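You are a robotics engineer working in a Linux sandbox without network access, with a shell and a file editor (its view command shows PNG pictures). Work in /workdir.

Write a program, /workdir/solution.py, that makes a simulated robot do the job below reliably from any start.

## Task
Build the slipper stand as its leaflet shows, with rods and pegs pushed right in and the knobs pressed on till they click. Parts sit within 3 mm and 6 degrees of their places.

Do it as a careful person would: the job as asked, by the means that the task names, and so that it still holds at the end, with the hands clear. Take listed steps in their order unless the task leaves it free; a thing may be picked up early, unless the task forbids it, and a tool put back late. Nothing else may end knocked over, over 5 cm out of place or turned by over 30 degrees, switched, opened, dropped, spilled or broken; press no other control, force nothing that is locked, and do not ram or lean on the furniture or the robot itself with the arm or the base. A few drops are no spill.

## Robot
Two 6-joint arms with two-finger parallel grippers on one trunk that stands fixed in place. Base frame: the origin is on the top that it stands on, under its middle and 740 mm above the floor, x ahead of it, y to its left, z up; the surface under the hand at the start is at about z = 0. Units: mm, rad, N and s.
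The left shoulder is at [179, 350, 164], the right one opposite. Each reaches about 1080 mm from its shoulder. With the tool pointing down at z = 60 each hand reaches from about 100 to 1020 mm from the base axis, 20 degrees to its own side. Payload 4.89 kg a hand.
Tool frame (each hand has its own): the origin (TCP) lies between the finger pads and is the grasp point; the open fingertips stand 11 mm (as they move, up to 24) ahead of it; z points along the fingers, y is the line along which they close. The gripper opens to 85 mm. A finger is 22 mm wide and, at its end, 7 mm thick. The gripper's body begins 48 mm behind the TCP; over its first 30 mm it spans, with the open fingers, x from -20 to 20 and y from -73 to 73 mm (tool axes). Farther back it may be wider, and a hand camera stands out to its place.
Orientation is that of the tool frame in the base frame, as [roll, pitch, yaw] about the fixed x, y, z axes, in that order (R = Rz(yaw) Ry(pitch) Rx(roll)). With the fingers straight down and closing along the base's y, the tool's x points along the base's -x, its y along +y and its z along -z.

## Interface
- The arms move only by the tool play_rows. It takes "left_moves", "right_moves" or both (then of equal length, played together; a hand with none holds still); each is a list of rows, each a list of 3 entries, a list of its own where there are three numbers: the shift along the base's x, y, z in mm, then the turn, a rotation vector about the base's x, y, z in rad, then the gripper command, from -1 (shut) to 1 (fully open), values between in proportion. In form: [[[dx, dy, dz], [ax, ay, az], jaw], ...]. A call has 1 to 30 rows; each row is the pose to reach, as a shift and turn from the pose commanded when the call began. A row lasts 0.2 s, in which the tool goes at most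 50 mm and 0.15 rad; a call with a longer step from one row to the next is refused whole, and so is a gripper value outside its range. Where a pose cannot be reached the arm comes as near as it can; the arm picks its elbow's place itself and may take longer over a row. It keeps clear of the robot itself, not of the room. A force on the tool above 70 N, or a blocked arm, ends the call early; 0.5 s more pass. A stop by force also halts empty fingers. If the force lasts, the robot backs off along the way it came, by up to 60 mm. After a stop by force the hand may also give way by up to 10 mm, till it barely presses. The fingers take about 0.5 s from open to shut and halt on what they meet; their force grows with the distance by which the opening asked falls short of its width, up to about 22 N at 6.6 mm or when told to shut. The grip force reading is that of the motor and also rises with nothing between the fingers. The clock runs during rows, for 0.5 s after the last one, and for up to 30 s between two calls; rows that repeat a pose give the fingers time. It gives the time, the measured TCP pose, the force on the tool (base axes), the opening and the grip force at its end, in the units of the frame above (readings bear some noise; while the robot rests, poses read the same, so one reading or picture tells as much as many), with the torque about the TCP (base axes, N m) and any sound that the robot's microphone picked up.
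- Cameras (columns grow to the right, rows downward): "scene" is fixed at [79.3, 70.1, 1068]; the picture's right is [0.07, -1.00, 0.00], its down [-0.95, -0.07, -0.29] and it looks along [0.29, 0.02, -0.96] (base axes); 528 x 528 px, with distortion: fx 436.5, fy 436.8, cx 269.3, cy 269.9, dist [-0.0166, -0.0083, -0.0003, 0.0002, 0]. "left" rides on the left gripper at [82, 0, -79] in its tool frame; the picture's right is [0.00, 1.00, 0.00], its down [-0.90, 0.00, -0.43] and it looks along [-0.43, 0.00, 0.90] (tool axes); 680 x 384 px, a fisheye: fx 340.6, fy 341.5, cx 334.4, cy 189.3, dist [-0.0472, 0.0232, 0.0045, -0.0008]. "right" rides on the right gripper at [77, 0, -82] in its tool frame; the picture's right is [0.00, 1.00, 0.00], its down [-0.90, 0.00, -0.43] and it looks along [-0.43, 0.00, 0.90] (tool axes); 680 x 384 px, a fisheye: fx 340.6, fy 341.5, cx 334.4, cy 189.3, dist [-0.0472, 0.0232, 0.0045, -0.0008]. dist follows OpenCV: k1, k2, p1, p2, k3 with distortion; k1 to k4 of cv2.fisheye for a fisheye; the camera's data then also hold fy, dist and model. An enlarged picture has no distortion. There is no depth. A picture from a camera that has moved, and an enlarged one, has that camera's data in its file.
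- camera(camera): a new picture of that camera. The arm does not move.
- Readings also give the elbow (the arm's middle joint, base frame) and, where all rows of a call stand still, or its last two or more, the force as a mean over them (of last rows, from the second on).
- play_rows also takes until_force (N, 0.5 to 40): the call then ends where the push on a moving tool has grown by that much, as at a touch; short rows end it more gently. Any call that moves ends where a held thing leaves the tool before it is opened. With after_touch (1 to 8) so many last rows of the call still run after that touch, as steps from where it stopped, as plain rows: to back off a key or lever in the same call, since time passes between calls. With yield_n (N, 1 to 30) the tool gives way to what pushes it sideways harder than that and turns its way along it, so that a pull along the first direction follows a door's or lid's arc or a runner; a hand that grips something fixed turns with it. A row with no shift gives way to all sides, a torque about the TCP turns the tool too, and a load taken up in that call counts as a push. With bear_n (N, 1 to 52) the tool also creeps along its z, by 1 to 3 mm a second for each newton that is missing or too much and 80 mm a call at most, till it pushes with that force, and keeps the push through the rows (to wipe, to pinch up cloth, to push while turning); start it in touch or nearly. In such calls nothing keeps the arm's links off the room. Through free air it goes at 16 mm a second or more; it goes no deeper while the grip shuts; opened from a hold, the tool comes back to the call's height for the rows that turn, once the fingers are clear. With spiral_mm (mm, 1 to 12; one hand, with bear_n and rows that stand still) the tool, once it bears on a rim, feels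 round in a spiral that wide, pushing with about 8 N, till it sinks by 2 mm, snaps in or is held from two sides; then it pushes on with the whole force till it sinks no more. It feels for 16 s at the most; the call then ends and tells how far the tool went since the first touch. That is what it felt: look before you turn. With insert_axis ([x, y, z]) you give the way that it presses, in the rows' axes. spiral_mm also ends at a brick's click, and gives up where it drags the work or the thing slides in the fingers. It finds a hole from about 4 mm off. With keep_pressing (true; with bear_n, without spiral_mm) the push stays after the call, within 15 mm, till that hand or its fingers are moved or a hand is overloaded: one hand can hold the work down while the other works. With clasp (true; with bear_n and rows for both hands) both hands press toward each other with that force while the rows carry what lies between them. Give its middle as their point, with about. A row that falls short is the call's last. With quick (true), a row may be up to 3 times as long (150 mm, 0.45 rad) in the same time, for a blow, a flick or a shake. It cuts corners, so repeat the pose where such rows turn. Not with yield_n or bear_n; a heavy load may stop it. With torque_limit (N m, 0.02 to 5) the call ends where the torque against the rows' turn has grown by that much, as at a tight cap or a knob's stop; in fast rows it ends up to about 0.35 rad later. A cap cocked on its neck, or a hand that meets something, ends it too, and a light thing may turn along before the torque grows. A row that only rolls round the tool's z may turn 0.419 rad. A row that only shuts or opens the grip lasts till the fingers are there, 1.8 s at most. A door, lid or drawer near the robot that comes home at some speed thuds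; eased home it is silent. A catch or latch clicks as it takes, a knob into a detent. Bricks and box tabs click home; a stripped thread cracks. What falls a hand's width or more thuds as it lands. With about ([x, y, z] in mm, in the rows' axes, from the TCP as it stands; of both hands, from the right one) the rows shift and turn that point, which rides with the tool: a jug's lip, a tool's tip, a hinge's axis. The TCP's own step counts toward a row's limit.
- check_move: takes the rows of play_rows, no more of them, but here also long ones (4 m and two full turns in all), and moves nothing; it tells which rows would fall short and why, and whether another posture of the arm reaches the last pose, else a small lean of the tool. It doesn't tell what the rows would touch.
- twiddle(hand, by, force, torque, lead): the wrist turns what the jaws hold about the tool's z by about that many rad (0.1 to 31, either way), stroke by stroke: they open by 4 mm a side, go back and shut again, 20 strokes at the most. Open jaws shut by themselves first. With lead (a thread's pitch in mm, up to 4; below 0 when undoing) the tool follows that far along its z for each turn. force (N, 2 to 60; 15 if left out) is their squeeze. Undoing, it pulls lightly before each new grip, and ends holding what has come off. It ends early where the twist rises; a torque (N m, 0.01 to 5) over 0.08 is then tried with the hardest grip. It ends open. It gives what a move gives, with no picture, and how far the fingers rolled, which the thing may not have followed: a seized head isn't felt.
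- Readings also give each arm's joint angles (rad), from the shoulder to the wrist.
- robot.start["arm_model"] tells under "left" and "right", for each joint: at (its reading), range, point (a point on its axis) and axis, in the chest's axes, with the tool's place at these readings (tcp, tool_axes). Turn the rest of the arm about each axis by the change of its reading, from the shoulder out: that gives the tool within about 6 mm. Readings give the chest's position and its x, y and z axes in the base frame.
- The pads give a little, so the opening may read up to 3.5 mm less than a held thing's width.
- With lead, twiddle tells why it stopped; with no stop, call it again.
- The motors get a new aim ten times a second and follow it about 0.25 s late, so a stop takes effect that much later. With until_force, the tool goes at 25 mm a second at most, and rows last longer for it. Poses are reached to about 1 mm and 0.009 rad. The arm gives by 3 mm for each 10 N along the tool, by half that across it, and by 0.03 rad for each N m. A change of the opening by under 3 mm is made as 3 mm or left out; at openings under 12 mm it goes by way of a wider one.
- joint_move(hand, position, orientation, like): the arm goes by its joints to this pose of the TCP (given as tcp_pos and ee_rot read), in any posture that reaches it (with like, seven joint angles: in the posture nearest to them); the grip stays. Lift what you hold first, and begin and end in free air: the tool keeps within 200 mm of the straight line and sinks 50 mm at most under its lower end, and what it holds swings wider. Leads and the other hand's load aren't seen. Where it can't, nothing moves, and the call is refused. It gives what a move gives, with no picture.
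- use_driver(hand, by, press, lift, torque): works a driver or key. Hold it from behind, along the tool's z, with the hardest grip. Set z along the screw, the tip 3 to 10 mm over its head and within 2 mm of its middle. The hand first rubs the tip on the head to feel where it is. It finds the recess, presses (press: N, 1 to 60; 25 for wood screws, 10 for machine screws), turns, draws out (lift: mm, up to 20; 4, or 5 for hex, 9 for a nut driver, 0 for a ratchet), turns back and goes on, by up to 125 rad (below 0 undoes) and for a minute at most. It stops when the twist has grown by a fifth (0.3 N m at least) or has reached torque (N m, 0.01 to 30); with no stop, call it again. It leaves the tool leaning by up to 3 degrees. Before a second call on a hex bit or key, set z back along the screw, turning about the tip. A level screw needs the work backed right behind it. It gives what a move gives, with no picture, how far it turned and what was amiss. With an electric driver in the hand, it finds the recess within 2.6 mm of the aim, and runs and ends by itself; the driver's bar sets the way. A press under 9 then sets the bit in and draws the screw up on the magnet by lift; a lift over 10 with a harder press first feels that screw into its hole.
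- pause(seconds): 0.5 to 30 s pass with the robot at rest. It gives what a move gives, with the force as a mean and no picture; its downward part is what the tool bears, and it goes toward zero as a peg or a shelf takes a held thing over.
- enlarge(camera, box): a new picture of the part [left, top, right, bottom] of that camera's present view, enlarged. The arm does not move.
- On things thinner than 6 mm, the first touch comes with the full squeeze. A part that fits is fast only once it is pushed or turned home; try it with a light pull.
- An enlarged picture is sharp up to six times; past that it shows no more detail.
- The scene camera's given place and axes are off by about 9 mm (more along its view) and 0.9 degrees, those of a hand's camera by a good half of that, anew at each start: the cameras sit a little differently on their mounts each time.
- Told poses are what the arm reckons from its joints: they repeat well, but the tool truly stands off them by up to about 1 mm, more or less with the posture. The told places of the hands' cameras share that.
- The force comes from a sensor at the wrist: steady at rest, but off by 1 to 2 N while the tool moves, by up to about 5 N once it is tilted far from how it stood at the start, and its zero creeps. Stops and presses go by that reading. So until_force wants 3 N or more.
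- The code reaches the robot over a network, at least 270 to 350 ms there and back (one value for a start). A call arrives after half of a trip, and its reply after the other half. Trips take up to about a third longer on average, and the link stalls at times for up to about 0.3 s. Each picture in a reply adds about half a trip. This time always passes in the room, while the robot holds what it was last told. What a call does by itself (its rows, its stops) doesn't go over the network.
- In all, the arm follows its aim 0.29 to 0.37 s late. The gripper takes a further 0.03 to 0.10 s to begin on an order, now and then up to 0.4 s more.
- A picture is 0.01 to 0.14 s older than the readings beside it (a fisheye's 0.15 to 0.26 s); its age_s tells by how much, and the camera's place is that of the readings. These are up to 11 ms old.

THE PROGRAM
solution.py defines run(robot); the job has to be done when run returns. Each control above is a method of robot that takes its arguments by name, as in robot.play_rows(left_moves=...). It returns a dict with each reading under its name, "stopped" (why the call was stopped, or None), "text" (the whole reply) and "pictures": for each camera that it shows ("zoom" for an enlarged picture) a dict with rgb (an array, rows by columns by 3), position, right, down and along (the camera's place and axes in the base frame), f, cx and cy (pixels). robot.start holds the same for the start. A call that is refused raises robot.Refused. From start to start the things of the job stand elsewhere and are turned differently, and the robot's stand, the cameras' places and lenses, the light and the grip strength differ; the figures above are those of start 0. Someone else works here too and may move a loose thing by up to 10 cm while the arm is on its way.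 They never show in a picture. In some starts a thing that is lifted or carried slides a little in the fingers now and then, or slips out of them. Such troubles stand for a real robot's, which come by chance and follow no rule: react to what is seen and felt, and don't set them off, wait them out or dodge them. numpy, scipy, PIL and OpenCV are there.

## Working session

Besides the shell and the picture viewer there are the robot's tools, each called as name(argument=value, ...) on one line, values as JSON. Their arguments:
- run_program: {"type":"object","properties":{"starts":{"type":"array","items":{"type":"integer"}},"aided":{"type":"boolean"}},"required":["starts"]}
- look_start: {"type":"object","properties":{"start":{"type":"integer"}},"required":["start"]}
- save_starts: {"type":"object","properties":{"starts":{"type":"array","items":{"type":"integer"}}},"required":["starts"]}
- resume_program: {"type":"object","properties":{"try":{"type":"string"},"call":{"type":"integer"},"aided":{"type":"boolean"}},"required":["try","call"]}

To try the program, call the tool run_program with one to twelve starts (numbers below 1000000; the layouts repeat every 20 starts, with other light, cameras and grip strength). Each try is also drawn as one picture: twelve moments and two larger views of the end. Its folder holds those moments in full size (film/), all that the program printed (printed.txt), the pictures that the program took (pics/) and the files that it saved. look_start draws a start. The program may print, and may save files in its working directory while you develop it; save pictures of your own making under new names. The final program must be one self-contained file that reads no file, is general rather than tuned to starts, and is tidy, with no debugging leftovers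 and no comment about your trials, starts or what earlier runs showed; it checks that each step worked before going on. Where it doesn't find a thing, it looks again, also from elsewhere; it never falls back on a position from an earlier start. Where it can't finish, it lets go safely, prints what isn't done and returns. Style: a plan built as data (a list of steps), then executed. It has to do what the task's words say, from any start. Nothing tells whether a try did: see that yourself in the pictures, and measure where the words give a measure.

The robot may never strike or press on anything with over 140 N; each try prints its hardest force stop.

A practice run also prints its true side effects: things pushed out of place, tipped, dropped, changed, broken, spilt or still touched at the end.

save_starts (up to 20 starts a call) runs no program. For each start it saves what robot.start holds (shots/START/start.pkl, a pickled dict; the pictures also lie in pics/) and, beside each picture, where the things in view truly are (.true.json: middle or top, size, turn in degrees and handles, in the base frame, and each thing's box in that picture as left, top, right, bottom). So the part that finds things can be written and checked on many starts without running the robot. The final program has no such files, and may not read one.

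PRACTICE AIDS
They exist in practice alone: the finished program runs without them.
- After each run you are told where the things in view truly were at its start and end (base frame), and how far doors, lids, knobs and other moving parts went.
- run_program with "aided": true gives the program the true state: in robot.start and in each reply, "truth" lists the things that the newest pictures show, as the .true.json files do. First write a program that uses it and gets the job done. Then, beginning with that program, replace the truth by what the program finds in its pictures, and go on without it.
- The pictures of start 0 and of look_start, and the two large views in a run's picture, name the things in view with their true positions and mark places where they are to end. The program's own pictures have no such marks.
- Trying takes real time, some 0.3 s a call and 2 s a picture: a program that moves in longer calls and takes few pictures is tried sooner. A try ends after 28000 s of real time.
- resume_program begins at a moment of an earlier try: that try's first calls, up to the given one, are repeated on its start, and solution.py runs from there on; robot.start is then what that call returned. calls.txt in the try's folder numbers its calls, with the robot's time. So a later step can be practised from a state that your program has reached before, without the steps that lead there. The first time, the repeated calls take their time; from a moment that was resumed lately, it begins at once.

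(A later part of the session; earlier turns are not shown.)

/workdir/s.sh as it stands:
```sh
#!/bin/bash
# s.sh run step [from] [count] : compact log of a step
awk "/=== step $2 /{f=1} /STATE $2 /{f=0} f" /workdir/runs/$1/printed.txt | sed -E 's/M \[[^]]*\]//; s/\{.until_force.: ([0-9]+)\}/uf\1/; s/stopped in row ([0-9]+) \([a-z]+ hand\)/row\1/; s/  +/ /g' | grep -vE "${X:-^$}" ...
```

run_program(starts=[114,117,14,18,1,5,12,9])

```text
start 114: the program ran to its end; ended at 992 s after 626 calls; force stops 0; side effects: none; picture: runs/051_start114/film.png
truly, at the start (base frame, mm): slipper stand base middle [186.0, -14.0, 12.0], turned -102.0 degrees; heel plate middle [313.0, 254.0, 20.0], turned -90.0 degrees; cross rail middle [319.0, -295.0, 19.0], turned 90.0 degrees; slipper sign middle [361.0, -256.0, 22.0], turned -90.0 degrees; side board middle [307.0, 427.0, 86.0], turned -90.0 degrees; brass rod middle [180.0, -318.0, 22.0], turned 0.0 degrees; locking peg middle [188.0, 234.0, 22.0], turned -179.0 degrees; side board middle [307.0, 366.0, 86.0], turned -90.0 degrees; brass rod middle [225.0, -318.0, 22.0], turned 0.0 degrees; locking peg middle [361.0, -396.0, 22.0], turned -172.0 degrees; rod knob middle [188.0, 397.0, 22.0], turned 0.0 degrees; rod knob middle [188.0, 327.0, 22.0], turned 0.0 degrees; slipper stand leaflet middle [495.0, 0.0, 133.0], turned -90.0 degrees; rod tray middle [273.0, -316.0, 10.0], turned -90.0 degrees; blue plug middle [471.0, -697.0, 8.0], turned -90.0 degrees
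truly, at the end (base frame, mm): slipper stand base middle [288.0, 2.0, 12.0], turned -80.0 degrees; heel plate middle [287.0, 2.0, 33.0], turned -81.0 degrees; cross rail middle [319.0, -295.0, 19.0], turned 90.0 degrees; slipper sign middle [361.0, -256.0, 22.0], turned -90.0 degrees; side board middle [274.0, 82.0, 88.0], turned -80.0 degrees; brass rod middle [342.0, 3.0, 115.0], turned 10.0 degrees; locking peg middle [188.0, 233.0, 22.0], turned -180.0 degrees; side board middle [302.0, -78.0, 88.0], turned -80.0 degrees; brass rod middle [235.0, -9.0, 115.0], turned 10.0 degrees; locking peg middle [361.0, -396.0, 22.0], turned -179.0 degrees; rod knob middle [188.0, 396.0, 22.0], turned 1.0 degrees; rod knob middle [188.0, 324.0, 22.0], turned 0.0 degrees; board tray middle [272.0, 313.0, 11.0], turned -90.0 degrees; rod tray middle [273.0, -316.0, 10.0], turned -90.0 degrees; slipper stand leaflet middle [495.0, 0.0, 133.0], turned -90.0 degrees
[284.0, 162.5, 376.3] F [0.7, -0.4, -0.3] M [0.08, 0.1, 0.03] w 40.1 
   #622 l n14  [355.4, 0.3, 422.5] F [1.0, 0.3, -1.8] M [-0.02, 0.21, 0.01] w 40.1 
   fit186 BASE (288.4 -5.5 -0.2|y-80.3 p0.0 r0.0) 0.53
   fit187 BASE (422.3 18.1 -0.0|y-80.4 p0.0 r-0.0) 0.45
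   fit188 BASE (285.4 12.1 -0.2|y-80.4 p0.0 r0.0) 0.60
stand (285.4 12.1 -0.2|y-80.4 p0.0 r0.0)
   #624 l n4  [241.8, 3.9, 303.2] F [0.8, -0.5, -2.0] M [0.09, 0.06, 0.04] w 85.2 
   fit189 BASE~ (285.4 11.4 -0.2|y-80.4 p0.0 r-0.0) 0.68
   fit190 BASE (287.0 1.8 -0.2|y-80.4 p0.0 r-0.0) 0.95
   #626 l n9  [379.8, 328.6, 330.2] F [0.9, -0.4, -1.2] M [0.09, 0.12, 0.03] w 85.2 
                                                                                                                                                                                                                                                                                                                                                                                                                                                                                                                                                                                                                                                                                                                                                                                                                                                                                                                                                                                                                                                                                                                                                                                                                                                                                                                                                                                                                                                                                                                                                                                                                                                                
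['6:left hand was stopped: out of reach', '6:left hand was stopped: out of reach', '6:left hand was stopped: out of reach', '6:left hand was stopped: out of reach', '6:left hand was stopped: out of reach', '6:left hand was stopped: out of reach', 'GAVE UP']

start 117: the program ran to its end; ended at 1377 s after 793 calls; force stops 0; side effects: none; picture: runs/051_start117/film.png
truly, at the start (base frame, mm): slipper stand base middle [272.0, -2.0, 12.0], turned 12.0 degrees; heel plate middle [409.0, 257.0, 20.0], turned -86.0 degrees; cross rail middle [427.0, -313.0, 20.0], turned -86.0 degrees; slipper sign middle [493.0, -248.0, 22.0], turned -86.0 degrees; side board middle [391.0, 428.0, 86.0], turned -86.0 degrees; brass rod middle [317.0, -323.0, 22.0], turned 4.0 degrees; locking peg middle [285.0, 228.0, 22.0], turned -175.0 degrees; side board middle [396.0, 369.0, 86.0], turned -86.0 degrees; brass rod middle [362.0, -320.0, 22.0], turned 4.0 degrees; locking peg middle [503.0, -388.0, 22.0], turned -168.0 degrees; rod knob middle [275.0, 391.0, 22.0], turned 4.0 degrees; rod knob middle [280.0, 321.0, 22.0], turned 4.0 degrees; slipper stand leaflet middle [608.0, 16.0, 133.0], turned -86.0 degrees; rod tray middle [409.0, -314.0, 10.0], turned -86.0 degrees; board tray middle [364.0, 314.0, 11.0], turned -86.0 degrees
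truly, at the end (base frame, mm): slipper stand base middle [399.0, 0.0, 12.0], turned -86.0 degrees; heel plate middle [400.0, -1.0, 33.0], turned -86.0 degrees; cross rail middle [399.0, -1.0, 141.0], turned -86.0 degrees; slipper sign middle [492.0, -248.0, 22.0], turned -86.0 degrees; side board middle [393.0, 81.0, 88.0], turned -86.0 degrees; brass rod middle [345.0, -7.0, 115.0], turned 4.0 degrees; locking peg middle [282.0, 229.0, 22.0], turned -176.0 degrees; side board middle [405.0, -81.0, 88.0], turned -86.0 degrees; brass rod middle [453.0, 1.0, 115.0], turned 4.0 degrees; locking peg middle [405.0, -91.0, 152.0], turned -176.0 degrees; rod knob middle [337.0, 95.0, 115.0], turned -176.0 degrees; rod knob middle [445.0, 103.0, 115.0], turned 4.0 degrees; board tray middle [362.0, 314.0, 11.0], turned -87.0 degrees; rod tray middle [408.0, -314.0, 10.0], turned -86.0 degrees
-85.9 p-0.0 r-0.0) 0.48
   fit305 BASE (506.6 -52.9 -0.1|y-15.6 p0.0 r0.0) 0.29
   fit306 BASE (399.5 -6.6 0.3|y-85.9 p0.0 r-0.0) 0.53
stand (399.5 -6.6 0.3|y-85.9 p0.0 r-0.0)
   #791 l n4  [354.6, -11.8, 303.0] F [0.4, 0.1, 0.5] M [0.03, 0.08, 0.02] w 85.3 
   fit307 BASE~ (399.7 -6.6 0.0|y-85.9 p0.0 r0.0) 0.66
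   fit308 BASE (399.3 0.8 -0.2|y-85.8 p-0.0 r0.0) 0.90
   #793 l n9  [378.4, 328.3, 329.8] F [0.1, 0.0, -0.2] M [0.04, 0.02, 0.01] w 85.3 
                                                                                                                                                                                                                                                                                                                                                                                                                                                                                                                                                                                                                                                                                                                                                                                                                                                                                                                                                                                                                                                                                                                                                                                                                                                                                                                                                                                                                                                                                                                                                                                                                                                                
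['0:base is not where it was', '6:left hand was stopped: out of reach', '7:fingers do not get round knob', '10:fingers did not close on peg alone', '10:fingers did not close on peg alone', '11:fingers did not close on peg alone', '11:fingers did not close on peg alone', '11:fingers did not close on peg alone', '11:fingers did not close on peg alone', '11:fingers did not close on peg alone', '11:fingers did not close on peg alone', 'GAVE UP']

start 14: the program ran to its end; ended at 990 s after 615 calls; force stops 0; side effects: none; picture: runs/051_start14/film.png
truly, at the start (base frame, mm): slipper stand base middle [186.0, -14.0, 12.0], turned -102.0 degrees; heel plate middle [313.0, 254.0, 20.0], turned -90.0 degrees; cross rail middle [319.0, -295.0, 19.0], turned 90.0 degrees; slipper sign middle [361.0, -256.0, 22.0], turned -90.0 degrees; side board middle [307.0, 427.0, 86.0], turned -90.0 degrees; brass rod middle [180.0, -318.0, 22.0], turned 0.0 degrees; locking peg middle [188.0, 234.0, 22.0], turned -179.0 degrees; side board middle [307.0, 366.0, 86.0], turned -90.0 degrees; brass rod middle [225.0, -318.0, 22.0], turned 0.0 degrees; locking peg middle [361.0, -396.0, 22.0], turned -172.0 degrees; rod knob middle [188.0, 397.0, 22.0], turned 0.0 degrees; rod knob middle [188.0, 327.0, 22.0], turned 0.0 degrees; slipper stand leaflet middle [495.0, 0.0, 133.0], turned -90.0 degrees; rod tray middle [273.0, -316.0, 10.0], turned -90.0 degrees
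truly, at the end (base frame, mm): slipper stand base middle [280.0, 3.0, 12.0], turned -83.0 degrees; heel plate middle [280.0, 3.0, 33.0], turned -83.0 degrees; cross rail middle [319.0, -295.0, 19.0], turned 90.0 degrees; slipper sign middle [361.0, -256.0, 22.0], turned -90.0 degrees; side board middle [271.0, 83.0, 88.0], turned -83.0 degrees; brass rod middle [334.0, 6.0, 116.0], turned 7.0 degrees; locking peg middle [187.0, 237.0, 22.0], turned 180.0 degrees; side board middle [290.0, -74.0, 88.0], turned -83.0 degrees; brass rod middle [227.0, -7.0, 116.0], turned 8.0 degrees; locking peg middle [361.0, -396.0, 22.0], turned -180.0 degrees; rod knob middle [189.0, 399.0, 22.0], turned 0.0 degrees; rod knob middle [187.0, 329.0, 22.0], turned -174.0 degrees; board tray middle [272.0, 316.0, 11.0], turned -90.0 degrees; rod tray middle [273.0, -316.0, 10.0], turned -90.0 degrees; slipper stand leaflet middle [495.0, 0.0, 133.0], turned -90.0 degrees
3 
settle False [-0.26  0.02 -0.92]
   #610 l n20  [281.0, 167.0, 376.3] F [-0.9, -0.4, 0.1] M [0.06, -0.1, 0.0] w 40.3 
   #611 l n14  [348.7, 3.9, 422.4] F [-0.2, 0.1, -0.1] M [0.01, -0.01, 0.04] w 40.3 
   fit181 BASE (280.2 0.8 0.0|y-82.9 p0.0 r-0.0) 0.64
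   fit182 BASE (388.5 -54.1 0.0|y-27.0 p-0.0 r-0.0) 0.36
   fit183 BASE (280.2 0.8 0.0|y-82.9 p0.0 r-0.0) 0.64
stand (280.2 0.8 0.0|y-82.9 p0.0 r-0.0)
   #613 l n4  [235.6, -1.5, 303.0] F [-1.1, -0.1, -0.1] M [0.02, -0.13, 0.01] w 85.2 
   fit184 BASE~ (280.4 0.6 -0.0|y-83.0 p-0.0 r0.0) 0.98
   #615 l n10  [379.0, 333.2, 330.1] F [-0.8, -1.5, -0.1] M [0.23, -0.11, 0.03] w 85.2 
                                                                                                                                                                                                                                                                                                                                                                                                                                                                                                                                                                                                                                                                                                                                                                                                                                                                                                                                                                                                                                                                                                                                                                                                                                                                                                                                                                                                                                                                                                                                                                                                                                                                
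['6:left hand was stopped: out of reach', '6:left hand was stopped: out of reach', '6:left hand was stopped: out of reach', '6:left hand was stopped: out of reach', '6:left hand was stopped: out of reach', '6:left hand was stopped: out of reach', 'GAVE UP']

start 18: the program ran to its end; ended at 1009 s after 582 calls; force stops 0; side effects: none; picture: runs/051_start18/film.png
truly, at the start (base frame, mm): slipper stand base middle [305.0, 118.0, 12.0], turned -118.0 degrees; heel plate middle [438.0, 373.0, 20.0], turned -89.0 degrees; cross rail middle [432.0, -155.0, 20.0], turned -85.0 degrees; slipper sign middle [496.0, -136.0, 22.0], turned -89.0 degrees; side board middle [429.0, 545.0, 86.0], turned -89.0 degrees; brass rod middle [317.0, -202.0, 22.0], turned 1.0 degrees; locking peg middle [313.0, 351.0, 22.0], turned -178.0 degrees; side board middle [430.0, 485.0, 86.0], turned -89.0 degrees; brass rod middle [362.0, -201.0, 22.0], turned 1.0 degrees; locking peg middle [499.0, -276.0, 22.0], turned -171.0 degrees; rod knob middle [311.0, 513.0, 22.0], turned 1.0 degrees; rod knob middle [312.0, 443.0, 22.0], turned 2.0 degrees; slipper stand leaflet middle [625.0, 122.0, 133.0], turned -89.0 degrees; rod tray middle [409.0, -198.0, 10.0], turned -89.0 degrees; board tray middle [396.0, 432.0, 11.0], turned -89.0 degrees
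truly, at the end (base frame, mm): slipper stand base middle [410.0, 115.0, 12.0], turned -89.0 degrees; heel plate middle [410.0, 115.0, 33.0], turned -89.0 degrees; cross rail middle [409.0, 116.0, 141.0], turned -90.0 degrees; slipper sign middle [498.0, -136.0, 22.0], turned -88.0 degrees; side board middle [409.0, 197.0, 88.0], turned -89.0 degrees; brass rod middle [356.0, 113.0, 115.0], turned 1.0 degrees; locking peg middle [314.0, 351.0, 22.0], turned -179.0 degrees; side board middle [410.0, 35.0, 88.0], turned -89.0 degrees; brass rod middle [464.0, 114.0, 115.0], turned 1.0 degrees; locking peg middle [502.0, -276.0, 22.0], turned -178.0 degrees; rod knob middle [355.0, 215.0, 115.0], turned 1.0 degrees; rod knob middle [462.0, 217.0, 115.0], turned 1.0 degrees; board tray middle [396.0, 432.0, 11.0], turned -89.0 degrees; rod tray middle [411.0, -198.0, 10.0], turned -88.0 degrees
 (511.5 64.6 -0.1|y-21.2 p0.0 r-0.0) 0.24
   fit294 BASE (410.0 107.9 -0.0|y-89.1 p0.0 r-0.0) 0.41
stand (410.0 107.9 -0.0|y-89.1 p0.0 r-0.0)
   #580 r n4  [366.5, 107.0, 303.2] F [0.4, -0.2, 0.9] M [0.02, 0.06, -0.01] w 84.8 hardest press of base, trunk or arm so far: 49 N / stops so far: 3
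   fit295 BASE~ (410.5 107.4 -0.1|y-89.2 p-0.0 r-0.0) 0.67
   fit296 BASE (410.5 115.9 -0.2|y-89.2 p-0.0 r0.0) 0.86
   #582 r n11  [379.3, -329.5, 330.0] F [0.0, 0.4, -0.3] M [-0.08, 0.01, -0.03] w 84.8 hardest press of base, trunk or arm so far: 49 N / stops so far: 3
                                                                                                                                                                                                                                                                                                                                                                                                                                                                                                                                                                                                                                                                                                                                                                                                                                                                                                                                                                                                                                                                                                                                                                                                                                                                                                                                                                                                                                                                                                                                                                                                                                                                
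['10:fingers did not close on peg alone', '10:fingers did not close on peg alone', '10:fingers did not close on peg alone', '10:right hand was stopped: stopped in row 10 (right hand): arm ', '10:right hand was stopped: stopped in row 10 (right hand): arm ', '10:right hand was stopped: stopped in row 10 (right hand): arm ', 'GAVE UP']

start 1: the program ran to its end; ended at 1266 s after 745 calls; force stops 0; side effects: none; picture: runs/051_start1/film.png
truly, at the start (base frame, mm): slipper stand base middle [236.0, 58.0, 12.0], turned -25.0 degrees; heel plate middle [409.0, 282.0, 20.0], turned -87.0 degrees; cross rail middle [424.0, -205.0, 19.0], turned -72.0 degrees; slipper sign middle [487.0, -224.0, 22.0], turned -87.0 degrees; side board middle [394.0, 454.0, 86.0], turned -87.0 degrees; brass rod middle [310.0, -297.0, 22.0], turned 3.0 degrees; locking peg middle [285.0, 255.0, 22.0], turned -176.0 degrees; side board middle [397.0, 394.0, 86.0], turned -87.0 degrees; brass rod middle [355.0, -294.0, 22.0], turned 3.0 degrees; locking peg middle [495.0, -364.0, 22.0], turned -169.0 degrees; rod knob middle [277.0, 417.0, 22.0], turned 4.0 degrees; rod knob middle [281.0, 347.0, 22.0], turned 4.0 degrees; slipper stand leaflet middle [605.0, 38.0, 133.0], turned -87.0 degrees; rod tray middle [402.0, -289.0, 10.0], turned -87.0 degrees; board tray middle [365.0, 340.0, 11.0], turned -87.0 degrees
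truly, at the end (base frame, mm): slipper stand base middle [397.0, 23.0, 12.0], turned -89.0 degrees; heel plate middle [396.0, 23.0, 33.0], turned -89.0 degrees; cross rail middle [396.0, 23.0, 141.0], turned -89.0 degrees; slipper sign middle [487.0, -224.0, 22.0], turned -87.0 degrees; side board middle [395.0, 104.0, 88.0], turned -89.0 degrees; brass rod middle [342.0, 19.0, 115.0], turned 1.0 degrees; locking peg middle [276.0, 255.0, 22.0], turned -177.0 degrees; side board middle [398.0, -58.0, 88.0], turned -89.0 degrees; brass rod middle [451.0, 21.0, 115.0], turned 1.0 degrees; locking peg middle [397.0, -68.0, 152.0], turned -163.0 degrees; rod knob middle [340.0, 122.0, 115.0], turned -179.0 degrees; rod knob middle [449.0, 124.0, 115.0], turned 1.0 degrees; board tray middle [358.0, 339.0, 11.0], turned -88.0 degrees; rod tray middle [402.0, -289.0, 10.0], turned -87.0 degrees; slipper stand leaflet middle [605.0, 38.0, 133.0], turned -87.0 degrees
-0.5, -0.4] M [0.09, 0.32, -0.02] w 28.1 
   fit282 BASE (397.6 13.8 0.3|y-89.1 p0.0 r-0.0) 0.50
   fit283 BASE (497.9 -45.1 0.0|y3.9 p0.0 r-0.0) 0.27
   fit284 BASE (397.6 14.0 0.3|y-88.9 p0.0 r-0.0) 0.49
stand (397.6 13.8 0.3|y-89.1 p0.0 r-0.0)
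   #743 l n4  [354.1, 15.2, 303.3] F [1.8, 0.3, -0.7] M [-0.03, 0.22, -0.01] w 85.1 
   fit285 BASE~ (397.8 14.3 -0.0|y-89.1 p0.0 r-0.0) 0.68
   fit286 BASE (397.7 22.7 -0.1|y-89.0 p0.0 r0.0) 0.88
   #745 l n9  [379.9, 335.9, 330.2] F [2.5, -0.4, -0.1] M [0.07, 0.33, -0.01] w 85.1 
                                                                                                                                                                                                                                                                                                                                                                                                                                                                                                                                                                                                                                                                                                                                                                                                                                                                                                                                                                                                                                                                                                                                                                                                                                                                                                                                                                                                                                                                                                                                                                                                                                                                
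['6:fingers do not get round knob', '7:fingers do not get round knob', '10:fingers did not close on peg alone', '11:fingers did not close on peg alone', '11:fingers did not close on peg alone', '11:fingers did not close on peg alone', '11:fingers did not close on peg alone', '11:fingers did not close on peg alone', '11:fingers did not close on peg alone', 'GAVE UP']

start 5: the program ran to its end; ended at 1144 s after 628 calls; force stops 0; side effects: none; picture: runs/051_start5/film.png
truly, at the start (base frame, mm): slipper stand base middle [220.0, 78.0, 12.0], turned -74.0 degrees; heel plate middle [381.0, 322.0, 20.0], turned -93.0 degrees; cross rail middle [340.0, -333.0, 19.0], turned -92.0 degrees; slipper sign middle [398.0, -190.0, 22.0], turned -93.0 degrees; side board middle [387.0, 494.0, 86.0], turned -94.0 degrees; brass rod middle [214.0, -241.0, 22.0], turned -3.0 degrees; locking peg middle [255.0, 310.0, 22.0], turned 177.0 degrees; side board middle [383.0, 435.0, 86.0], turned -93.0 degrees; brass rod middle [259.0, -243.0, 22.0], turned -3.0 degrees; locking peg middle [390.0, -329.0, 22.0], turned -175.0 degrees; rod knob middle [266.0, 472.0, 22.0], turned -3.0 degrees; rod knob middle [262.0, 403.0, 22.0], turned -3.0 degrees; slipper stand leaflet middle [547.0, 57.0, 133.0], turned -93.0 degrees; board tray middle [345.0, 385.0, 11.0], turned -94.0 degrees; rod tray middle [307.0, -244.0, 10.0], turned -93.0 degrees
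truly, at the end (base frame, mm): slipper stand base middle [335.0, 71.0, 12.0], turned -93.0 degrees; heel plate middle [335.0, 70.0, 33.0], turned -93.0 degrees; cross rail middle [336.0, 70.0, 141.0], turned -93.0 degrees; slipper sign middle [400.0, -189.0, 22.0], turned -93.0 degrees; side board middle [340.0, 151.0, 88.0], turned -93.0 degrees; brass rod middle [389.0, 65.0, 115.0], turned -3.0 degrees; locking peg middle [252.0, 310.0, 22.0], turned 177.0 degrees; side board middle [331.0, -11.0, 88.0], turned -93.0 degrees; brass rod middle [281.0, 71.0, 115.0], turned -3.0 degrees; locking peg middle [392.0, -329.0, 22.0], turned 177.0 degrees; rod knob middle [287.0, 173.0, 115.0], turned -3.0 degrees; rod knob middle [394.0, 168.0, 115.0], turned -3.0 degrees; board tray middle [342.0, 385.0, 11.0], turned -93.0 degrees; rod tray middle [308.0, -244.0, 10.0], turned -93.0 degrees; slipper stand leaflet middle [547.0, 57.0, 133.0], turned -93.0 degrees
.6 79.1 0.1|y-92.5 p-0.0 r0.0)
   #626 r n4  [291.9, 80.5, 303.1] F [0.5, -0.3, 0.5] M [0.04, 0.11, 0.0] w 85.3 hardest press of base, trunk or arm so far: 35 N / stops so far: 4
   fit257 BASE~ (336.5 79.5 0.0|y-92.9 p-0.0 r-0.0) 0.78
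   fit258 BASE (336.2 71.1 -0.0|y-93.0 p0.0 r0.0) 0.90
   #628 r n11  [379.7, -329.4, 330.5] F [0.2, 0.2, 0.3] M [-0.05, 0.05, 0.0] w 85.3 hardest press of base, trunk or arm so far: 35 N / stops so far: 4
                                                                                                                                                                                                                                                                                                                                                                                                                                                                                                                                                                                                                                                                                                                                                                                                                                                                                                                                                                                                                                                                                                                                                                                                                                                                                                                                                                                                                                                                                                                                                                                                                                                                
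['5:rod is not to be seen', '5:rod is not to be seen', '6:left hand was stopped: out of reach', '10:fingers did not close on peg alone', '10:fingers did not close on peg alone', '10:right hand was stopped: stopped in row 12 (right hand): arm ', '10:right hand was stopped: stopped in row 12 (right hand): arm ', '10:right hand was stopped: stopped in row 12 (right hand): arm ', '10:right hand was stopped: stopped in row 12 (right hand): arm ', 'GAVE UP']

start 12: the program ran to its end; ended at 1153 s after 653 calls; force stops 0; side effects: none; picture: runs/051_start12/film.png
truly, at the start (base frame, mm): slipper stand base middle [242.0, -7.0, 12.0], turned -43.0 degrees; heel plate middle [409.0, 260.0, 20.0], turned -86.0 degrees; cross rail middle [427.0, -310.0, 20.0], turned -86.0 degrees; slipper sign middle [493.0, -246.0, 22.0], turned -86.0 degrees; side board middle [392.0, 431.0, 86.0], turned -86.0 degrees; brass rod middle [317.0, -321.0, 22.0], turned 4.0 degrees; locking peg middle [286.0, 231.0, 22.0], turned -175.0 degrees; side board middle [396.0, 371.0, 86.0], turned -86.0 degrees; brass rod middle [362.0, -317.0, 22.0], turned 4.0 degrees; locking peg middle [503.0, -385.0, 22.0], turned -168.0 degrees; rod knob middle [276.0, 393.0, 22.0], turned 4.0 degrees; rod knob middle [280.0, 323.0, 22.0], turned 4.0 degrees; rod tray middle [409.0, -312.0, 10.0], turned -86.0 degrees; blue plug middle [571.0, -697.0, 8.0], turned -90.0 degrees; board tray middle [365.0, 317.0, 11.0], turned -86.0 degrees
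truly, at the end (base frame, mm): slipper stand base middle [401.0, 3.0, 12.0], turned -86.0 degrees; heel plate middle [400.0, 2.0, 33.0], turned -86.0 degrees; cross rail middle [402.0, 3.0, 141.0], turned -86.0 degrees; slipper sign middle [492.0, -246.0, 22.0], turned -86.0 degrees; side board middle [396.0, 84.0, 88.0], turned -86.0 degrees; brass rod middle [347.0, -3.0, 115.0], turned 4.0 degrees; locking peg middle [284.0, 230.0, 22.0], turned -175.0 degrees; side board middle [406.0, -78.0, 88.0], turned -86.0 degrees; brass rod middle [455.0, 4.0, 115.0], turned 4.0 degrees; locking peg middle [501.0, -386.0, 22.0], turned -176.0 degrees; rod knob middle [341.0, 99.0, 115.0], turned 4.0 degrees; rod knob middle [448.0, 106.0, 115.0], turned 4.0 degrees; board tray middle [363.0, 317.0, 11.0], turned -86.0 degrees; rod tray middle [408.0, -312.0, 10.0], turned -86.0 degrees
.0 r0.0) 0.54
   fit275 BASE (506.9 -69.7 0.0|y6.8 p-0.0 r0.0) 0.24
   fit276 BASE (403.1 -6.3 0.1|y-86.3 p-0.0 r0.0) 0.54
stand (403.1 -6.3 0.1|y-86.3 p0.0 r0.0)
   #651 r n4  [359.4, -9.1, 303.6] F [0.2, -0.1, 1.1] M [0.0, 0.04, 0.01] w 85.3 stops so far: 2
   fit277 BASE~ (402.7 -7.1 0.0|y-86.2 p0.0 r0.0) 0.71
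   fit278 BASE (402.2 1.5 -0.1|y-86.2 p-0.0 r0.0) 0.92
   #653 r n9  [380.1, -329.7, 329.5] F [-0.8, 0.0, 0.5] M [-0.03, -0.13, 0.01] w 85.3 stops so far: 2
                                                                                                                                                                                                                                                                                                                                                                                                                                                                                                                                                                                                                                                                                                                                                                                                                                                                                                                                                                                                                                                                                                                                                                                                                                                                                                                                                                                                                                                                                                                                                                                                                                                                
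['6:left hand was stopped: out of reach', '6:left hand was stopped: out of reach', '7:fingers do not get round knob', '10:fingers did not close on peg alone', '10:fingers did not close on peg alone', '10:fingers did not close on peg alone', '10:fingers did not close on peg alone', '10:right hand was stopped: stopped in row 8 (right hand): arm w', '10:right hand was stopped: stopped in row 8 (right hand): arm w', 'GAVE UP']

start 9: the program ran to its end; ended at 1250 s after 800 calls; force stops 1, the hardest at 70 N; side effects: none; picture: runs/051_start9/film.png
truly, at the start (base frame, mm): slipper stand base middle [225.0, 122.0, 12.0], turned -42.0 degrees; heel plate middle [342.0, 364.0, 20.0], turned -91.0 degrees; cross rail middle [314.0, -206.0, 20.0], turned -91.0 degrees; slipper sign middle [384.0, -147.0, 22.0], turned -91.0 degrees; side board middle [339.0, 536.0, 86.0], turned -91.0 degrees; brass rod middle [203.0, -207.0, 22.0], turned -1.0 degrees; locking peg middle [217.0, 345.0, 22.0], turned 180.0 degrees; side board middle [338.0, 476.0, 86.0], turned -91.0 degrees; brass rod middle [248.0, -207.0, 22.0], turned -1.0 degrees; locking peg middle [383.0, -287.0, 22.0], turned -172.0 degrees; rod knob middle [220.0, 508.0, 22.0], turned 0.0 degrees; rod knob middle [219.0, 438.0, 22.0], turned 0.0 degrees; slipper stand leaflet middle [521.0, 107.0, 133.0], turned -91.0 degrees; board tray middle [303.0, 424.0, 11.0], turned -91.0 degrees; rod tray middle [296.0, -206.0, 10.0], turned -91.0 degrees
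truly, at the end (base frame, mm): slipper stand base middle [319.0, 107.0, 12.0], turned -93.0 degrees; heel plate middle [319.0, 106.0, 33.0], turned -93.0 degrees; cross rail middle [319.0, 106.0, 141.0], turned -93.0 degrees; slipper sign middle [319.0, 105.0, 155.0], turned -93.0 degrees; side board middle [323.0, 187.0, 88.0], turned -93.0 degrees; brass rod middle [372.0, 101.0, 115.0], turned -2.0 degrees; locking peg middle [323.0, 196.0, 152.0], turned 177.0 degrees; side board middle [315.0, 26.0, 88.0], turned -93.0 degrees; brass rod middle [265.0, 107.0, 115.0], turned -2.0 degrees; locking peg middle [315.0, 16.0, 152.0], turned 177.0 degrees; rod knob middle [269.0, 209.0, 115.0], turned 178.0 degrees; rod knob middle [377.0, 204.0, 115.0], turned 178.0 degrees; board tray middle [297.0, 425.0, 11.0], turned -92.0 degrees; rod tray middle [295.0, -206.0, 10.0], turned -91.0 degrees; slipper stand leaflet middle [521.0, 107.0, 133.0], turned -91.0 degrees
0.84
is left peg (-0.6 0.6 -1.0|y0.2 p0.2 r0.0) 0.84 True
   fit345 SIGN~ (318.8 105.7 139.3|y-93.1 p0.0 r0.0) 0.57
   fit346 SIGN (322.0 105.4 140.7|y-92.8 p-0.1 r0.1) 0.77
is sign (0.8 3.1 1.7|y0.2 p-0.1 r0.1) 0.77 False
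   #798 r n5  [281.6, 82.8, 303.4] F [0.0, 0.2, -0.8] M [-0.04, 0.0, -0.03] w 85.1 stops so far: 1, the hardest at 70 N
   fit347 BASE~ (318.7 106.3 -0.2|y-93.1 p-0.0 r0.0) 0.81
   fit348 BASE (318.7 106.3 -0.2|y-93.1 p-0.0 r0.0) 0.82
   fit349 SIGN~ (318.9 105.6 139.1|y-93.1 p0.2 r-0.1) 0.60
   fit350 SIGN (319.0 104.6 139.0|y-93.3 p-0.0 r-0.0) 0.69
is sign (1.7 0.4 -0.0|y-0.2 p-0.0 r-0.0) 0.69 True
   #800 r n11  [379.4, -329.4, 329.9] F [-0.7, -0.4, -0.9] M [0.02, -0.09, 0.0] w 85.1 stops so far: 1, the hardest at 70 N
STATE 14 after call 800
                                                                                                                                                                                                                                                                                                                                                                                                                                                                                                                                                                                                                                                                                                                                                                                                                                                                                                                                                                                                                                                                                                                                                                                                                                                                                                                                                                                                                                                                                                                                                                                                                                                                
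['10:fingers did not close on peg alone', '11:fingers did not close on peg alone', '11:fingers did not close on peg alone']
```

```bash
cd /workdir && X='fit|found|STATE' W=260 ./s.sh 051_start14 6 | head -24; echo ....; X='fit|found|STATE' W=260 ./s.sh 051_start12 6 | head -24
```

```text
=== step 6 back knob
 #312 r n9 [379.6, -329.8, 330.2] F [-0.5, -0.4, 0.1] w 85.2 
 #313 l n3 [338.1, 323.3, 422.7] F [0.8, -0.5, 0.2] w 85.2 
 #315 l n5 [258.4, 327.5, 243.0] F [0.6, -0.7, 0.0] w 85.2 
 #317 l n6 [306.9, 271.5, 211.9] F [0.8, -0.6, 0.0] w 85.2 
grip (0.0 6.7 12.7|y90.0 p28.0 r-180.0) 166
 #337 l n20 [283.6, 306.0, 184.9] F [-0.4, -0.5, 0.6] w 40.0 
 #338 l n17 [217.0, 328.3, 73.7] F [0.4, -1.1, 0.0] w 40.0 
 #340 l n1 [209.4, 327.9, 60.2] F [0.3, -0.9, 0.5] w 40.0 
 #341 l n7 uf5 [195.4, 327.2, 33.8] F [0.6, -0.4, -0.3] w 40.0 
 #343 l n3 [195.4, 327.1, 33.9] F [0.6, -0.7, 0.6] w 24.8 
width 24.8 force [ 0.6 -0.7 0.6]
 #344 l n4 [195.0, 327.1, 73.5] F [0.3, -1.0, -0.9] w 24.8 
width 24.8 force [ 0. -1. -1.1] [ 0.1 0.09 -0.04] load (-0.2 -0.0 14.2|y90.0 p0.0 r-152.0)
 #346 l n2 [233.1, 327.9, 144.5] F [0.3, -1.0, -0.4] w 24.8 
 #347 l n20 [258.4, 301.2, 118.6] F [-1.2, -0.3, 0.3] w 24.8 
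 #348 l n20 [261.6, 298.0, 114.8] F [-1.0, -0.2, -0.2] w 24.8 left hand out of reach, approached as far as the arm can: row 3 (row 3: the arm would meet the robot's body; short by 1.0 mm and 0.052 rad)
back knob: the left hand was stopped: out of reach
TROUBLE the left hand was stopped: out of reach
 #351 l n9 uf15 [248.9, 295.1, 162.9] F [-1.0, -0.1, -0.2] w 24.8 
 #352 l n12 uf15 [248.3, 295.0, 229.7] F [-0.6, -0.1, -0.5] w 24.8 
settle False [-0.6 0.07 -0.46]
 #354 l n20 [202.0, 323.5, 229.6] F [0.9, -0.9, -0.3] w 24.8 
 #355 l n7 [195.2, 328.2, 69.7] F [0.3, -1.4, 0.4] w 24.8 
....
=== step 6 back knob
 #291 r n9 [378.9, -329.8, 329.8] F [0.2, 0.4, 0.3] w 84.8 
 #292 l n3 [433.7, 323.1, 421.8] F [0.0, 0.7, 0.4] w 85.3 
 #294 l n5 [317.0, 322.6, 250.1] F [-0.3, 0.3, 0.2] w 85.3 
 #296 l n6 [372.9, 279.3, 229.8] F [-1.0, 0.6, 0.8] w 85.3 
grip (0.0 0.0 14.4|y90.0 p0.0 r-180.0) 242
 #300 l n20 [289.0, 319.4, 189.2] F [0.4, -0.2, 0.0] w 40.0 
 #301 l n5 [285.3, 318.5, 186.7] F [0.2, 0.9, -0.2] w 40.0 left hand out of reach, approached as far as the arm can: row 2 (row 2: joint 6 at its end (1 is at the shoulder); short by 7.0 mm and 0.14 rad)
back knob: the left hand was stopped: out of reach
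TROUBLE the left hand was stopped: out of reach
=== step 6 back knob
settle False [ 0. -0.1 0. ]
 #305 l n20 [388.8, 322.3, 394.3] F [-0.6, 0.4, 0.2] w 40.0 
 #306 l n7 [433.7, 323.7, 422.9] F [-0.8, 0.6, 0.4] w 40.0 
 #308 l n5 [318.5, 323.5, 250.8] F [0.0, 0.6, 0.3] w 40.0 
 #310 l n6 [374.2, 280.9, 229.4] F [-1.3, 0.5, 1.0] w 40.0 
grip (0.0 0.0 14.4|y90.0 p0.0 r-180.0) 242
 #314 l n20 [289.3, 320.0, 190.1] F [0.6, -0.1, 0.2] w 40.0 
 #315 l n5 [285.3, 319.4, 189.2] F [0.3, 0.5, -0.5] w 40.0 left hand out of reach, approached as far as the arm can: row 2 (row 2: joint 6 at its end (1 is at the shoulder); short by 7.0 mm and 0.14 rad)
back knob: the left hand was stopped: out of reach
TROUBLE the left hand was stopped: out of reach
settle False [0. 0. 0.]
 #319 l n20 [413.9, 99.0, 394.3] F [-0.5, 0.4, 0.3] w 40.0 
 #320 l n7 [470.2, 3.1, 422.6] F [-0.4, 0.8, 0.3] w 40.0 
```

```bash
cd /workdir && X='fit|found|STATE' W=250 ./s.sh 051_start18 10 | head -75
```

```text
=== step 10 right peg
 #468 r n9 [478.5, -194.4, 423.0] F [-1.4, 0.9, -1.9] w 85.1 
 #470 r n5 [495.5, -278.0, 254.2] F [-0.1, 0.1, 0.3] w 85.1 
 #472 r n6 [557.6, -250.9, 244.7] F [-0.7, 0.0, -1.4] w 85.1 
grip (12.0 0.0 18.3|y-0.0 p0.0 r180.0) 460
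 #475 r n13 [499.8, -287.5, 85.6] F [-0.2, 0.3, -0.1] w 27.2 
 #477 r n1 [500.5, -287.4, 70.1] F [-0.3, 0.4, 0.1] w 27.2 
 #478 r n6 uf5 [500.3, -287.3, 40.8] F [0.0, 0.1, 0.0] w 27.2 
 #480 r n3 [500.0, -287.3, 40.7] F [-0.4, -0.2, -0.4] w 21.6 
width 21.6 force [-0.4 -0.2 -0.4]
 #481 r n3 [500.0, -287.3, 40.7] F [-0.1, 0.0, -0.2] w 27.7 
right peg: the fingers did not close on the peg alone
TROUBLE the fingers did not close on the peg alone
 #484 r n3 [500.0, -287.3, 40.7] F [-0.2, -0.1, -0.3] w 35.6 
 #485 r n9 uf15 [500.1, -287.3, 90.5] F [-0.3, -0.1, -0.7] w 35.6 
 #486 r n20 uf15 [500.0, -287.6, 206.8] F [-0.1, -0.2, -0.4] w 35.6 
 #487 r n4 uf15 [499.7, -287.8, 230.0] F [-0.5, 0.2, -0.2] w 35.6 
 #488 r n15 [380.2, -329.8, 330.2] F [-0.3, 0.3, 0.1] w 35.6 
=== step 10 right peg
 #489 r n5 [478.6, -193.9, 422.5] F [-1.2, 0.5, -1.8] w 35.6 
 #491 r n5 [493.7, -277.1, 254.6] F [-0.1, 0.1, 0.1] w 35.6 
 #493 r n6 [556.2, -250.0, 245.3] F [-0.4, 0.6, -1.4] w 35.6 
grip (27.0 0.0 18.3|y-0.0 p0.0 r180.0) 455
 #496 r n13 [500.1, -302.4, 86.0] F [-0.2, 0.1, 0.1] w 27.7 
 #498 r n1 [498.8, -302.8, 70.8] F [-0.4, 0.2, 0.4] w 27.7 
 #499 r n6 uf5 [499.3, -302.6, 40.7] F [-0.5, 0.2, 0.0] w 27.7 
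 #501 r n3 [499.6, -302.7, 41.1] F [0.3, 0.2, 1.5] w 21.6 
width 21.6 force [0.3 0.2 1.5]
 #502 r n3 [499.6, -302.7, 41.0] F [-0.6, 0.5, -0.1] w 27.7 
right peg: the fingers did not close on the peg alone
TROUBLE the fingers did not close on the peg alone
 #505 r n3 [499.6, -302.7, 41.0] F [-0.8, 0.4, 0.1] w 35.6 
 #506 r n9 uf15 [499.2, -302.6, 91.1] F [-0.4, -0.2, -0.3] w 35.6 
 #507 r n20 uf15 [498.9, -302.6, 207.0] F [-0.4, -0.2, -1.0] w 35.6 
 #508 r n4 uf15 [499.4, -303.1, 229.5] F [-0.3, 0.1, -0.8] w 35.6 
 #509 r n17 [478.6, 115.5, 422.6] F [-0.7, 0.5, -1.1] w 35.6 
stand (411.0 107.6 -0.1|y-89.1 p0.0 r0.0)
 #511 r n4 [367.1, 106.7, 303.6] F [0.1, -0.5, 0.4] w 85.1 
 #513 r n11 [379.0, -330.2, 329.5] F [-0.2, -0.1, 0.4] w 85.1 
=== step 10 right peg
```

```bash
cd /workdir && X='fit|found|STATE' W=330 ./s.sh 051_start18 10 | sed -n 75,125p; grep -h "force above\|stopped in row.*force\|70 N" runs/051_start9/printed.txt | head -3 | cut -c1-300; grep -h RELAID runs/051_*/printed.txt
```

```text
   #521 r n3  [381.6, -314.3, 43.7] F [0.3, -0.6, 0.8] M [0.06, -0.07, 0.01] w 14.7 stops so far: 1, the hardest at 70 N / stopped in row 3 (right hand): the force on the tool passed its limit at 70 N (the readings are from after the stop); the commanded pose is now the measured one
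   #522 r n4  [381.1, -314.1, 83.7] F [0.2, 0.5, -1.1] M [-0.1, 0.02, 0.0] w 14.7 stops so far: 1, the hardest at 70 N
   #525 r n11  [471.9, -295.3, 64.1] F [-0.4, -0.1, -0.8] M [0.0, -0.08, 0.01] w 14.7 stops so far: 1, the hardest at 70 N
RELAID rod (60.5 178.8 6.6|y0.2 p-0.7 r-0.0)
RELAID rod (61.2 178.6 6.2|y0.2 p-0.6 r-0.0)
RELAID knob (59.2 27.8 15.6|y0.9 p0.0 r0.0)
RELAID knob (58.6 24.3 14.9|y1.0 p-0.0 r-0.0)
RELAID peg (58.4 178.8 7.0|y2.0 p-0.1 r-0.0)
RELAID rod (60.9 187.2 6.2|y2.0 p-0.5 r-0.0)
RELAID rod (60.3 178.0 6.1|y-0.2 p-0.7 r0.0)
RELAID rod (60.1 178.0 6.5|y0.4 p-0.6 r-0.0)
RELAID rod (59.7 178.6 6.2|y0.1 p-0.6 r-0.0)
RELAID knob (60.4 27.1 14.8|y-0.0 p-0.0 r0.0)
RELAID knob (60.7 25.5 14.7|y-0.0 p-0.0 r0.0)
RELAID peg (58.7 177.8 6.7|y1.6 p-0.1 r-0.0)
RELAID rod (59.5 177.7 6.9|y0.0 p-0.5 r-0.0)
RELAID rod (60.3 178.7 6.8|y0.1 p-0.5 r-0.0)
RELAID knob (59.0 25.9 14.8|y-0.5 p0.0 r-0.0)
RELAID knob (59.2 26.9 15.1|y0.9 p0.1 r0.0)
RELAID rod (60.4 185.3 6.4|y1.6 p-0.5 r-0.0)
RELAID rod (60.7 178.7 6.5|y0.1 p-0.6 r-0.0)
RELAID rod (60.5 179.0 6.2|y0.5 p-0.4 r-0.0)
RELAID rod (60.7 179.6 6.3|y0.2 p-0.5 r-0.0)
RELAID knob (61.1 25.3 14.9|y-0.2 p0.0 r-0.0)
RELAID knob (61.0 25.7 15.2|y0.2 p0.0 r0.0)
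RELAID rod (61.3 179.3 6.8|y-0.1 p-0.4 r0.0)
RELAID rod (60.8 179.6 6.4|y-0.2 p-0.5 r0.0)
RELAID knob (59.9 25.9 15.1|y0.3 p-0.0 r-0.0)
RELAID knob (59.8 24.8 15.5|y0.3 p-0.0 r-0.0)
RELAID rod (61.3 178.6 6.5|y-0.2 p-0.6 r0.0)
RELAID rod (60.5 178.7 6.9|y0.1 p-0.6 r-0.0)
RELAID knob (59.7 24.8 14.8|y-0.1 p-0.1 r0.0)
RELAID knob (59.3 25.5 14.5|y0.7 p-0.1 r-0.0)
RELAID peg (58.6 178.4 6.2|y1.4 p-2.7 r-0.0)
RELAID peg (-60.9 190.3 7.7|y169.3 p-4.5 r0.4)
```

```bash
cd /workdir && grep -B12 -A8 -m1 "stops so far: 1" runs/051_start9/printed.txt | grep -v fit | cut -c1-330; echo; X='found|STATE' W=200 ./s.sh 051_start5 5 | grep -B8 -m1 "TROUBLE"; X='fit|found|STATE' W=200 ./s.sh 051_start117 0 | sed -n 14,60p
```

```text
found peg [(0.76, '(382.5 -289.0 22.3|y-89.6 p0.0 r0.0)')]
   #511 r n5  [377.9, -289.3, 254.3] F [-0.5, -0.4, -0.9] M [0.06, -0.09, 0.01] w 35.6 
   #513 r n6  [440.0, -262.4, 244.8] F [-1.6, -1.4, -1.4] M [0.14, -0.17, 0.0] w 35.6 
grip (27.0 0.0 18.3|y-0.0 p0.0 r180.0) 339
   #516 r n13  [381.4, -314.4, 85.8] F [-0.3, -0.2, -0.6] M [0.02, -0.05, 0.01] w 27.6 
   #518 r n1  [381.2, -314.5, 70.7] F [-0.4, -1.1, -0.6] M [0.16, -0.07, 0.01] w 27.6 
   #519 r n6 {'until_force': 5} [381.4, -314.2, 40.7] F [-0.4, -0.5, -0.7] M [0.06, -0.06, 0.03] w 27.6 
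   #521 r n3  [381.6, -314.3, 43.7] F [0.3, -0.6, 0.8] M [0.06, -0.07, 0.01] w 14.7 stops so far: 1, the hardest at 70 N / stopped in row 3 (right hand): the force on the tool passed its limit at 70 N (the readings are from after the stop); the commanded pose is now the measured one
width 14.7 force [ 0.3 -0.6  0.8]
   #522 r n4  [381.1, -314.1, 83.7] F [0.2, 0.5, -1.1] M [-0.1, 0.02, 0.0] w 14.7 stops so far: 1, the hardest at 70 N
width 14.7 force [ 0.1  0.2 -1.4] [-0.06  0.    0.  ] load (-27.0 0.0 21.4|y-0.0 p0.0 r180.0)
settle False [-0.4  0.2  0.1]
   #525 r n11  [471.9, -295.3, 64.1] F [-0.4, -0.1, -0.8] M [0.0, -0.08, 0.01] w 14.7 stops so far: 1, the hardest at 70 N
   #526 r n10 {'until_force': 4} [472.0, -295.2, 29.0] F [-0.3, -0.9, -0.2] M [0.14, -0.09, 0.01] w 14.7 stops so far: 1, the hardest at 70 N / stopped in row 10 (right hand): TOUCH
   #527 r n3  [472.0, -295.2, 29.0] F [-0.1, -0.7, -1.1] M [0.11, -0.01, 0.01] w 29.7 stops so far: 1, the hardest at 70 N
   #528 r n1  [471.8, -295.2, 68.9] F [-0.7, -1.4, -1.4] M [0.19, -0.11, -0.01] w 29.7 stops so far: 1, the hardest at 70 N

cal right [ 3.3 -3.29 5.1 ] [-0.21 0.46 0.43 0.23 0.03] [272.19 -1.3 11.77] 0.115935720714167
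 #21 r n20 [269.8, 57.7, 217.1] F [1.6, -0.6, -0.7] w 85.3 
 #22 r n3 [256.8, 68.4, 215.4] F [1.7, -0.5, -0.2] w 85.3 
label -0.028150082
pivot [358.09 -2.35] 27.05 -97.2737580352434
basegrip 7 7 (96.3 0.0 42.7|y-90.0 p0.0 r180.0)
 #25 r n20 [344.0, 28.1, 181.1] F [0.1, 0.6, -0.3] w 22.5 
 #26 r n5 [366.4, 18.2, 172.3] F [0.2, 0.1, -0.1] w 22.1 
 #28 r n3 [365.9, 17.7, 56.5] F [0.8, 0.1, -0.1] w 22.1 
base, label to the front: the base is not where it was
TROUBLE the base is not where it was
 #32 r n3 [365.9, 17.6, 56.7] F [0.8, 0.0, 0.1] w 30.4 
 #33 r n9 uf15 [365.7, 18.1, 106.4] F [0.3, 0.3, -1.4] w 30.4 
 #34 r n20 uf15 [366.2, 18.2, 224.1] F [0.8, -0.1, -0.8] w 30.4 
 #35 r n1 uf15 [366.4, 18.5, 230.4] F [1.0, 0.8, -1.2] w 30.4 
 #36 r n16 [379.0, -330.9, 329.6] F [0.9, 0.8, -0.6] w 30.0 
=== step 0 base, label to the front
 #37 r n8 [396.3, -5.9, 423.1] F [0.3, 0.3, 0.2] w 30.0 
 #39 r n13 [357.5, -50.9, 232.1] F [1.0, 0.5, -0.4] w 30.0 
 #41 r n4 [217.9, -50.0, 232.3] F [0.9, -0.2, -0.6] w 30.0 
 #43 r n11 [275.7, -53.2, 231.6] F [0.5, 0.7, -0.6] w 30.0 
 #45 r n11 [218.1, -56.3, 231.8] F [1.3, 0.7, -0.5] w 30.0 
 #47 r n4 [357.4, -56.0, 232.2] F [0.0, 0.1, -0.7] w 30.0 
cal right [ 3.18 -3.4 5.13] [-0.23 0.51 0.3 0.25 -0.01] [277.72 -53.97 10.14] 0.12417718991296177
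 #49 r n20 [276.2, 7.0, 217.5] F [1.2, -0.3, -1.0] w 30.0 
 #50 r n3 [264.1, 15.9, 215.6] F [1.1, -0.2, -1.0] w 30.0 
label -0.010250092
```

```bash
cd /workdir && for r in 18 5 12; do grep -v "^   fit" runs/051_start$r/printed.txt | grep -B7 -A2 -m1 "stops so far: 1" | cut -c1-420; echo; done
```

```text
   #536 r n19  [379.6, -330.1, 330.1] F [0.0, 0.5, -0.3] M [-0.07, -0.01, -0.02] w 34.7 
=== step 10 right peg
   #537 r n5  [478.4, -193.4, 422.5] F [-1.1, 0.3, -1.8] M [-0.03, -0.12, -0.01] w 34.7 
found peg [(0.73, '(503.0 -276.5 22.3|y-85.0 p0.0 r0.0)')]
   #539 r n5  [498.8, -276.8, 253.3] F [0.1, 0.3, 0.3] M [-0.07, 0.01, -0.01] w 34.7 
   #541 r n6  [560.6, -249.9, 244.6] F [-0.6, 0.4, -1.5] M [-0.08, -0.05, 0.02] w 34.7 
grip (27.0 8.6 16.2|y0.0 p0.0 r152.0) 467
   #544 r n16  [571.8, -278.2, 203.9] F [-0.8, 0.3, -2.0] M [-0.04, -0.03, 0.0] w 26.9 the right wrist leant on something, up to 60 N / hardest press of base, trunk or arm so far: 49 N / stops so far: 1 / stopped in row 10 (right hand): the arm was blocked (hand on something outside); the commanded pose is now the measured one
right peg: the right hand was stopped: stopped in row 10 (right hand): the arm was blocked (hand on something outside); the commanded pose is now the measured one
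TROUBLE the right hand was stopped: stopped in row 10 (right hand): the arm was blocked (hand on something outside); the commanded pose is now the measured one

   #574 r n11  [379.7, -329.9, 330.6] F [0.7, 0.2, 0.7] M [-0.06, 0.13, 0.01] w 85.3 
=== step 10 right peg
   #575 r n3  [368.4, -246.5, 421.7] F [-0.4, -0.2, 0.3] M [0.02, -0.03, 0.01] w 85.3 
found peg [(0.75, '(393.0 -330.0 22.3|y-94.1 p0.0 r0.0)')]
   #577 r n5  [388.5, -330.1, 254.3] F [0.6, 0.3, 0.2] M [-0.06, 0.09, 0.02] w 85.3 
   #579 r n6  [450.4, -303.3, 245.0] F [0.0, 0.2, -0.1] M [-0.06, 0.03, 0.01] w 85.3 
grip (12.0 10.8 14.8|y-0.0 p0.0 r144.0) 352
   #582 r n16  [467.8, -335.8, 181.9] F [-0.7, -0.4, -0.2] M [0.04, -0.05, 0.03] w 27.5 the right wrist leant on something, up to 45 N / hardest press of base, trunk or arm so far: 33 N / stops so far: 1 / stopped in row 12 (right hand): the arm was blocked (hand on something outside); the commanded pose is now the measured one
right peg: the right hand was stopped: stopped in row 12 (right hand): the arm was blocked (hand on something outside); the commanded pose is now the measured one
TROUBLE the right hand was stopped: stopped in row 12 (right hand): the arm was blocked (hand on something outside); the commanded pose is now the measured one

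   #612 r n9  [378.9, -329.9, 329.9] F [-0.3, 0.5, 0.0] M [-0.1, -0.06, -0.01] w 85.3 
=== step 10 right peg
   #613 r n4  [480.7, -320.2, 422.6] F [-0.7, 1.0, -0.1] M [-0.15, -0.11, 0.01] w 85.3 
found peg [(0.76, '(502.0 -387.5 22.3|y-85.0 p0.0 r0.0)')]
   #615 r n5  [497.0, -387.2, 253.9] F [0.2, 0.0, 0.9] M [-0.02, 0.0, 0.02] w 85.3 
   #617 r n6  [559.4, -360.6, 244.7] F [-0.3, 0.7, -0.3] M [-0.12, -0.07, 0.02] w 85.3 
grip (-12.0 12.0 16.5|y-0.0 p0.0 r144.0) 455
   #626 r n17  [562.5, -362.9, 212.3] F [-0.2, 1.0, -0.4] M [-0.15, -0.04, 0.02] w 20.0 the right wrist leant on something, up to 41 N / stops so far: 1 / stopped in row 8 (right hand): the arm was blocked (hand on something outside); the commanded pose is now the measured one
right peg: the right hand was stopped: stopped in row 8 (right hand): the arm was blocked (hand on something outside); the commanded pose is now the measured one
TROUBLE the right hand was stopped: stopped in row 8 (right hand): the arm was blocked (hand on something outside); the commanded pose is now the measured one
```

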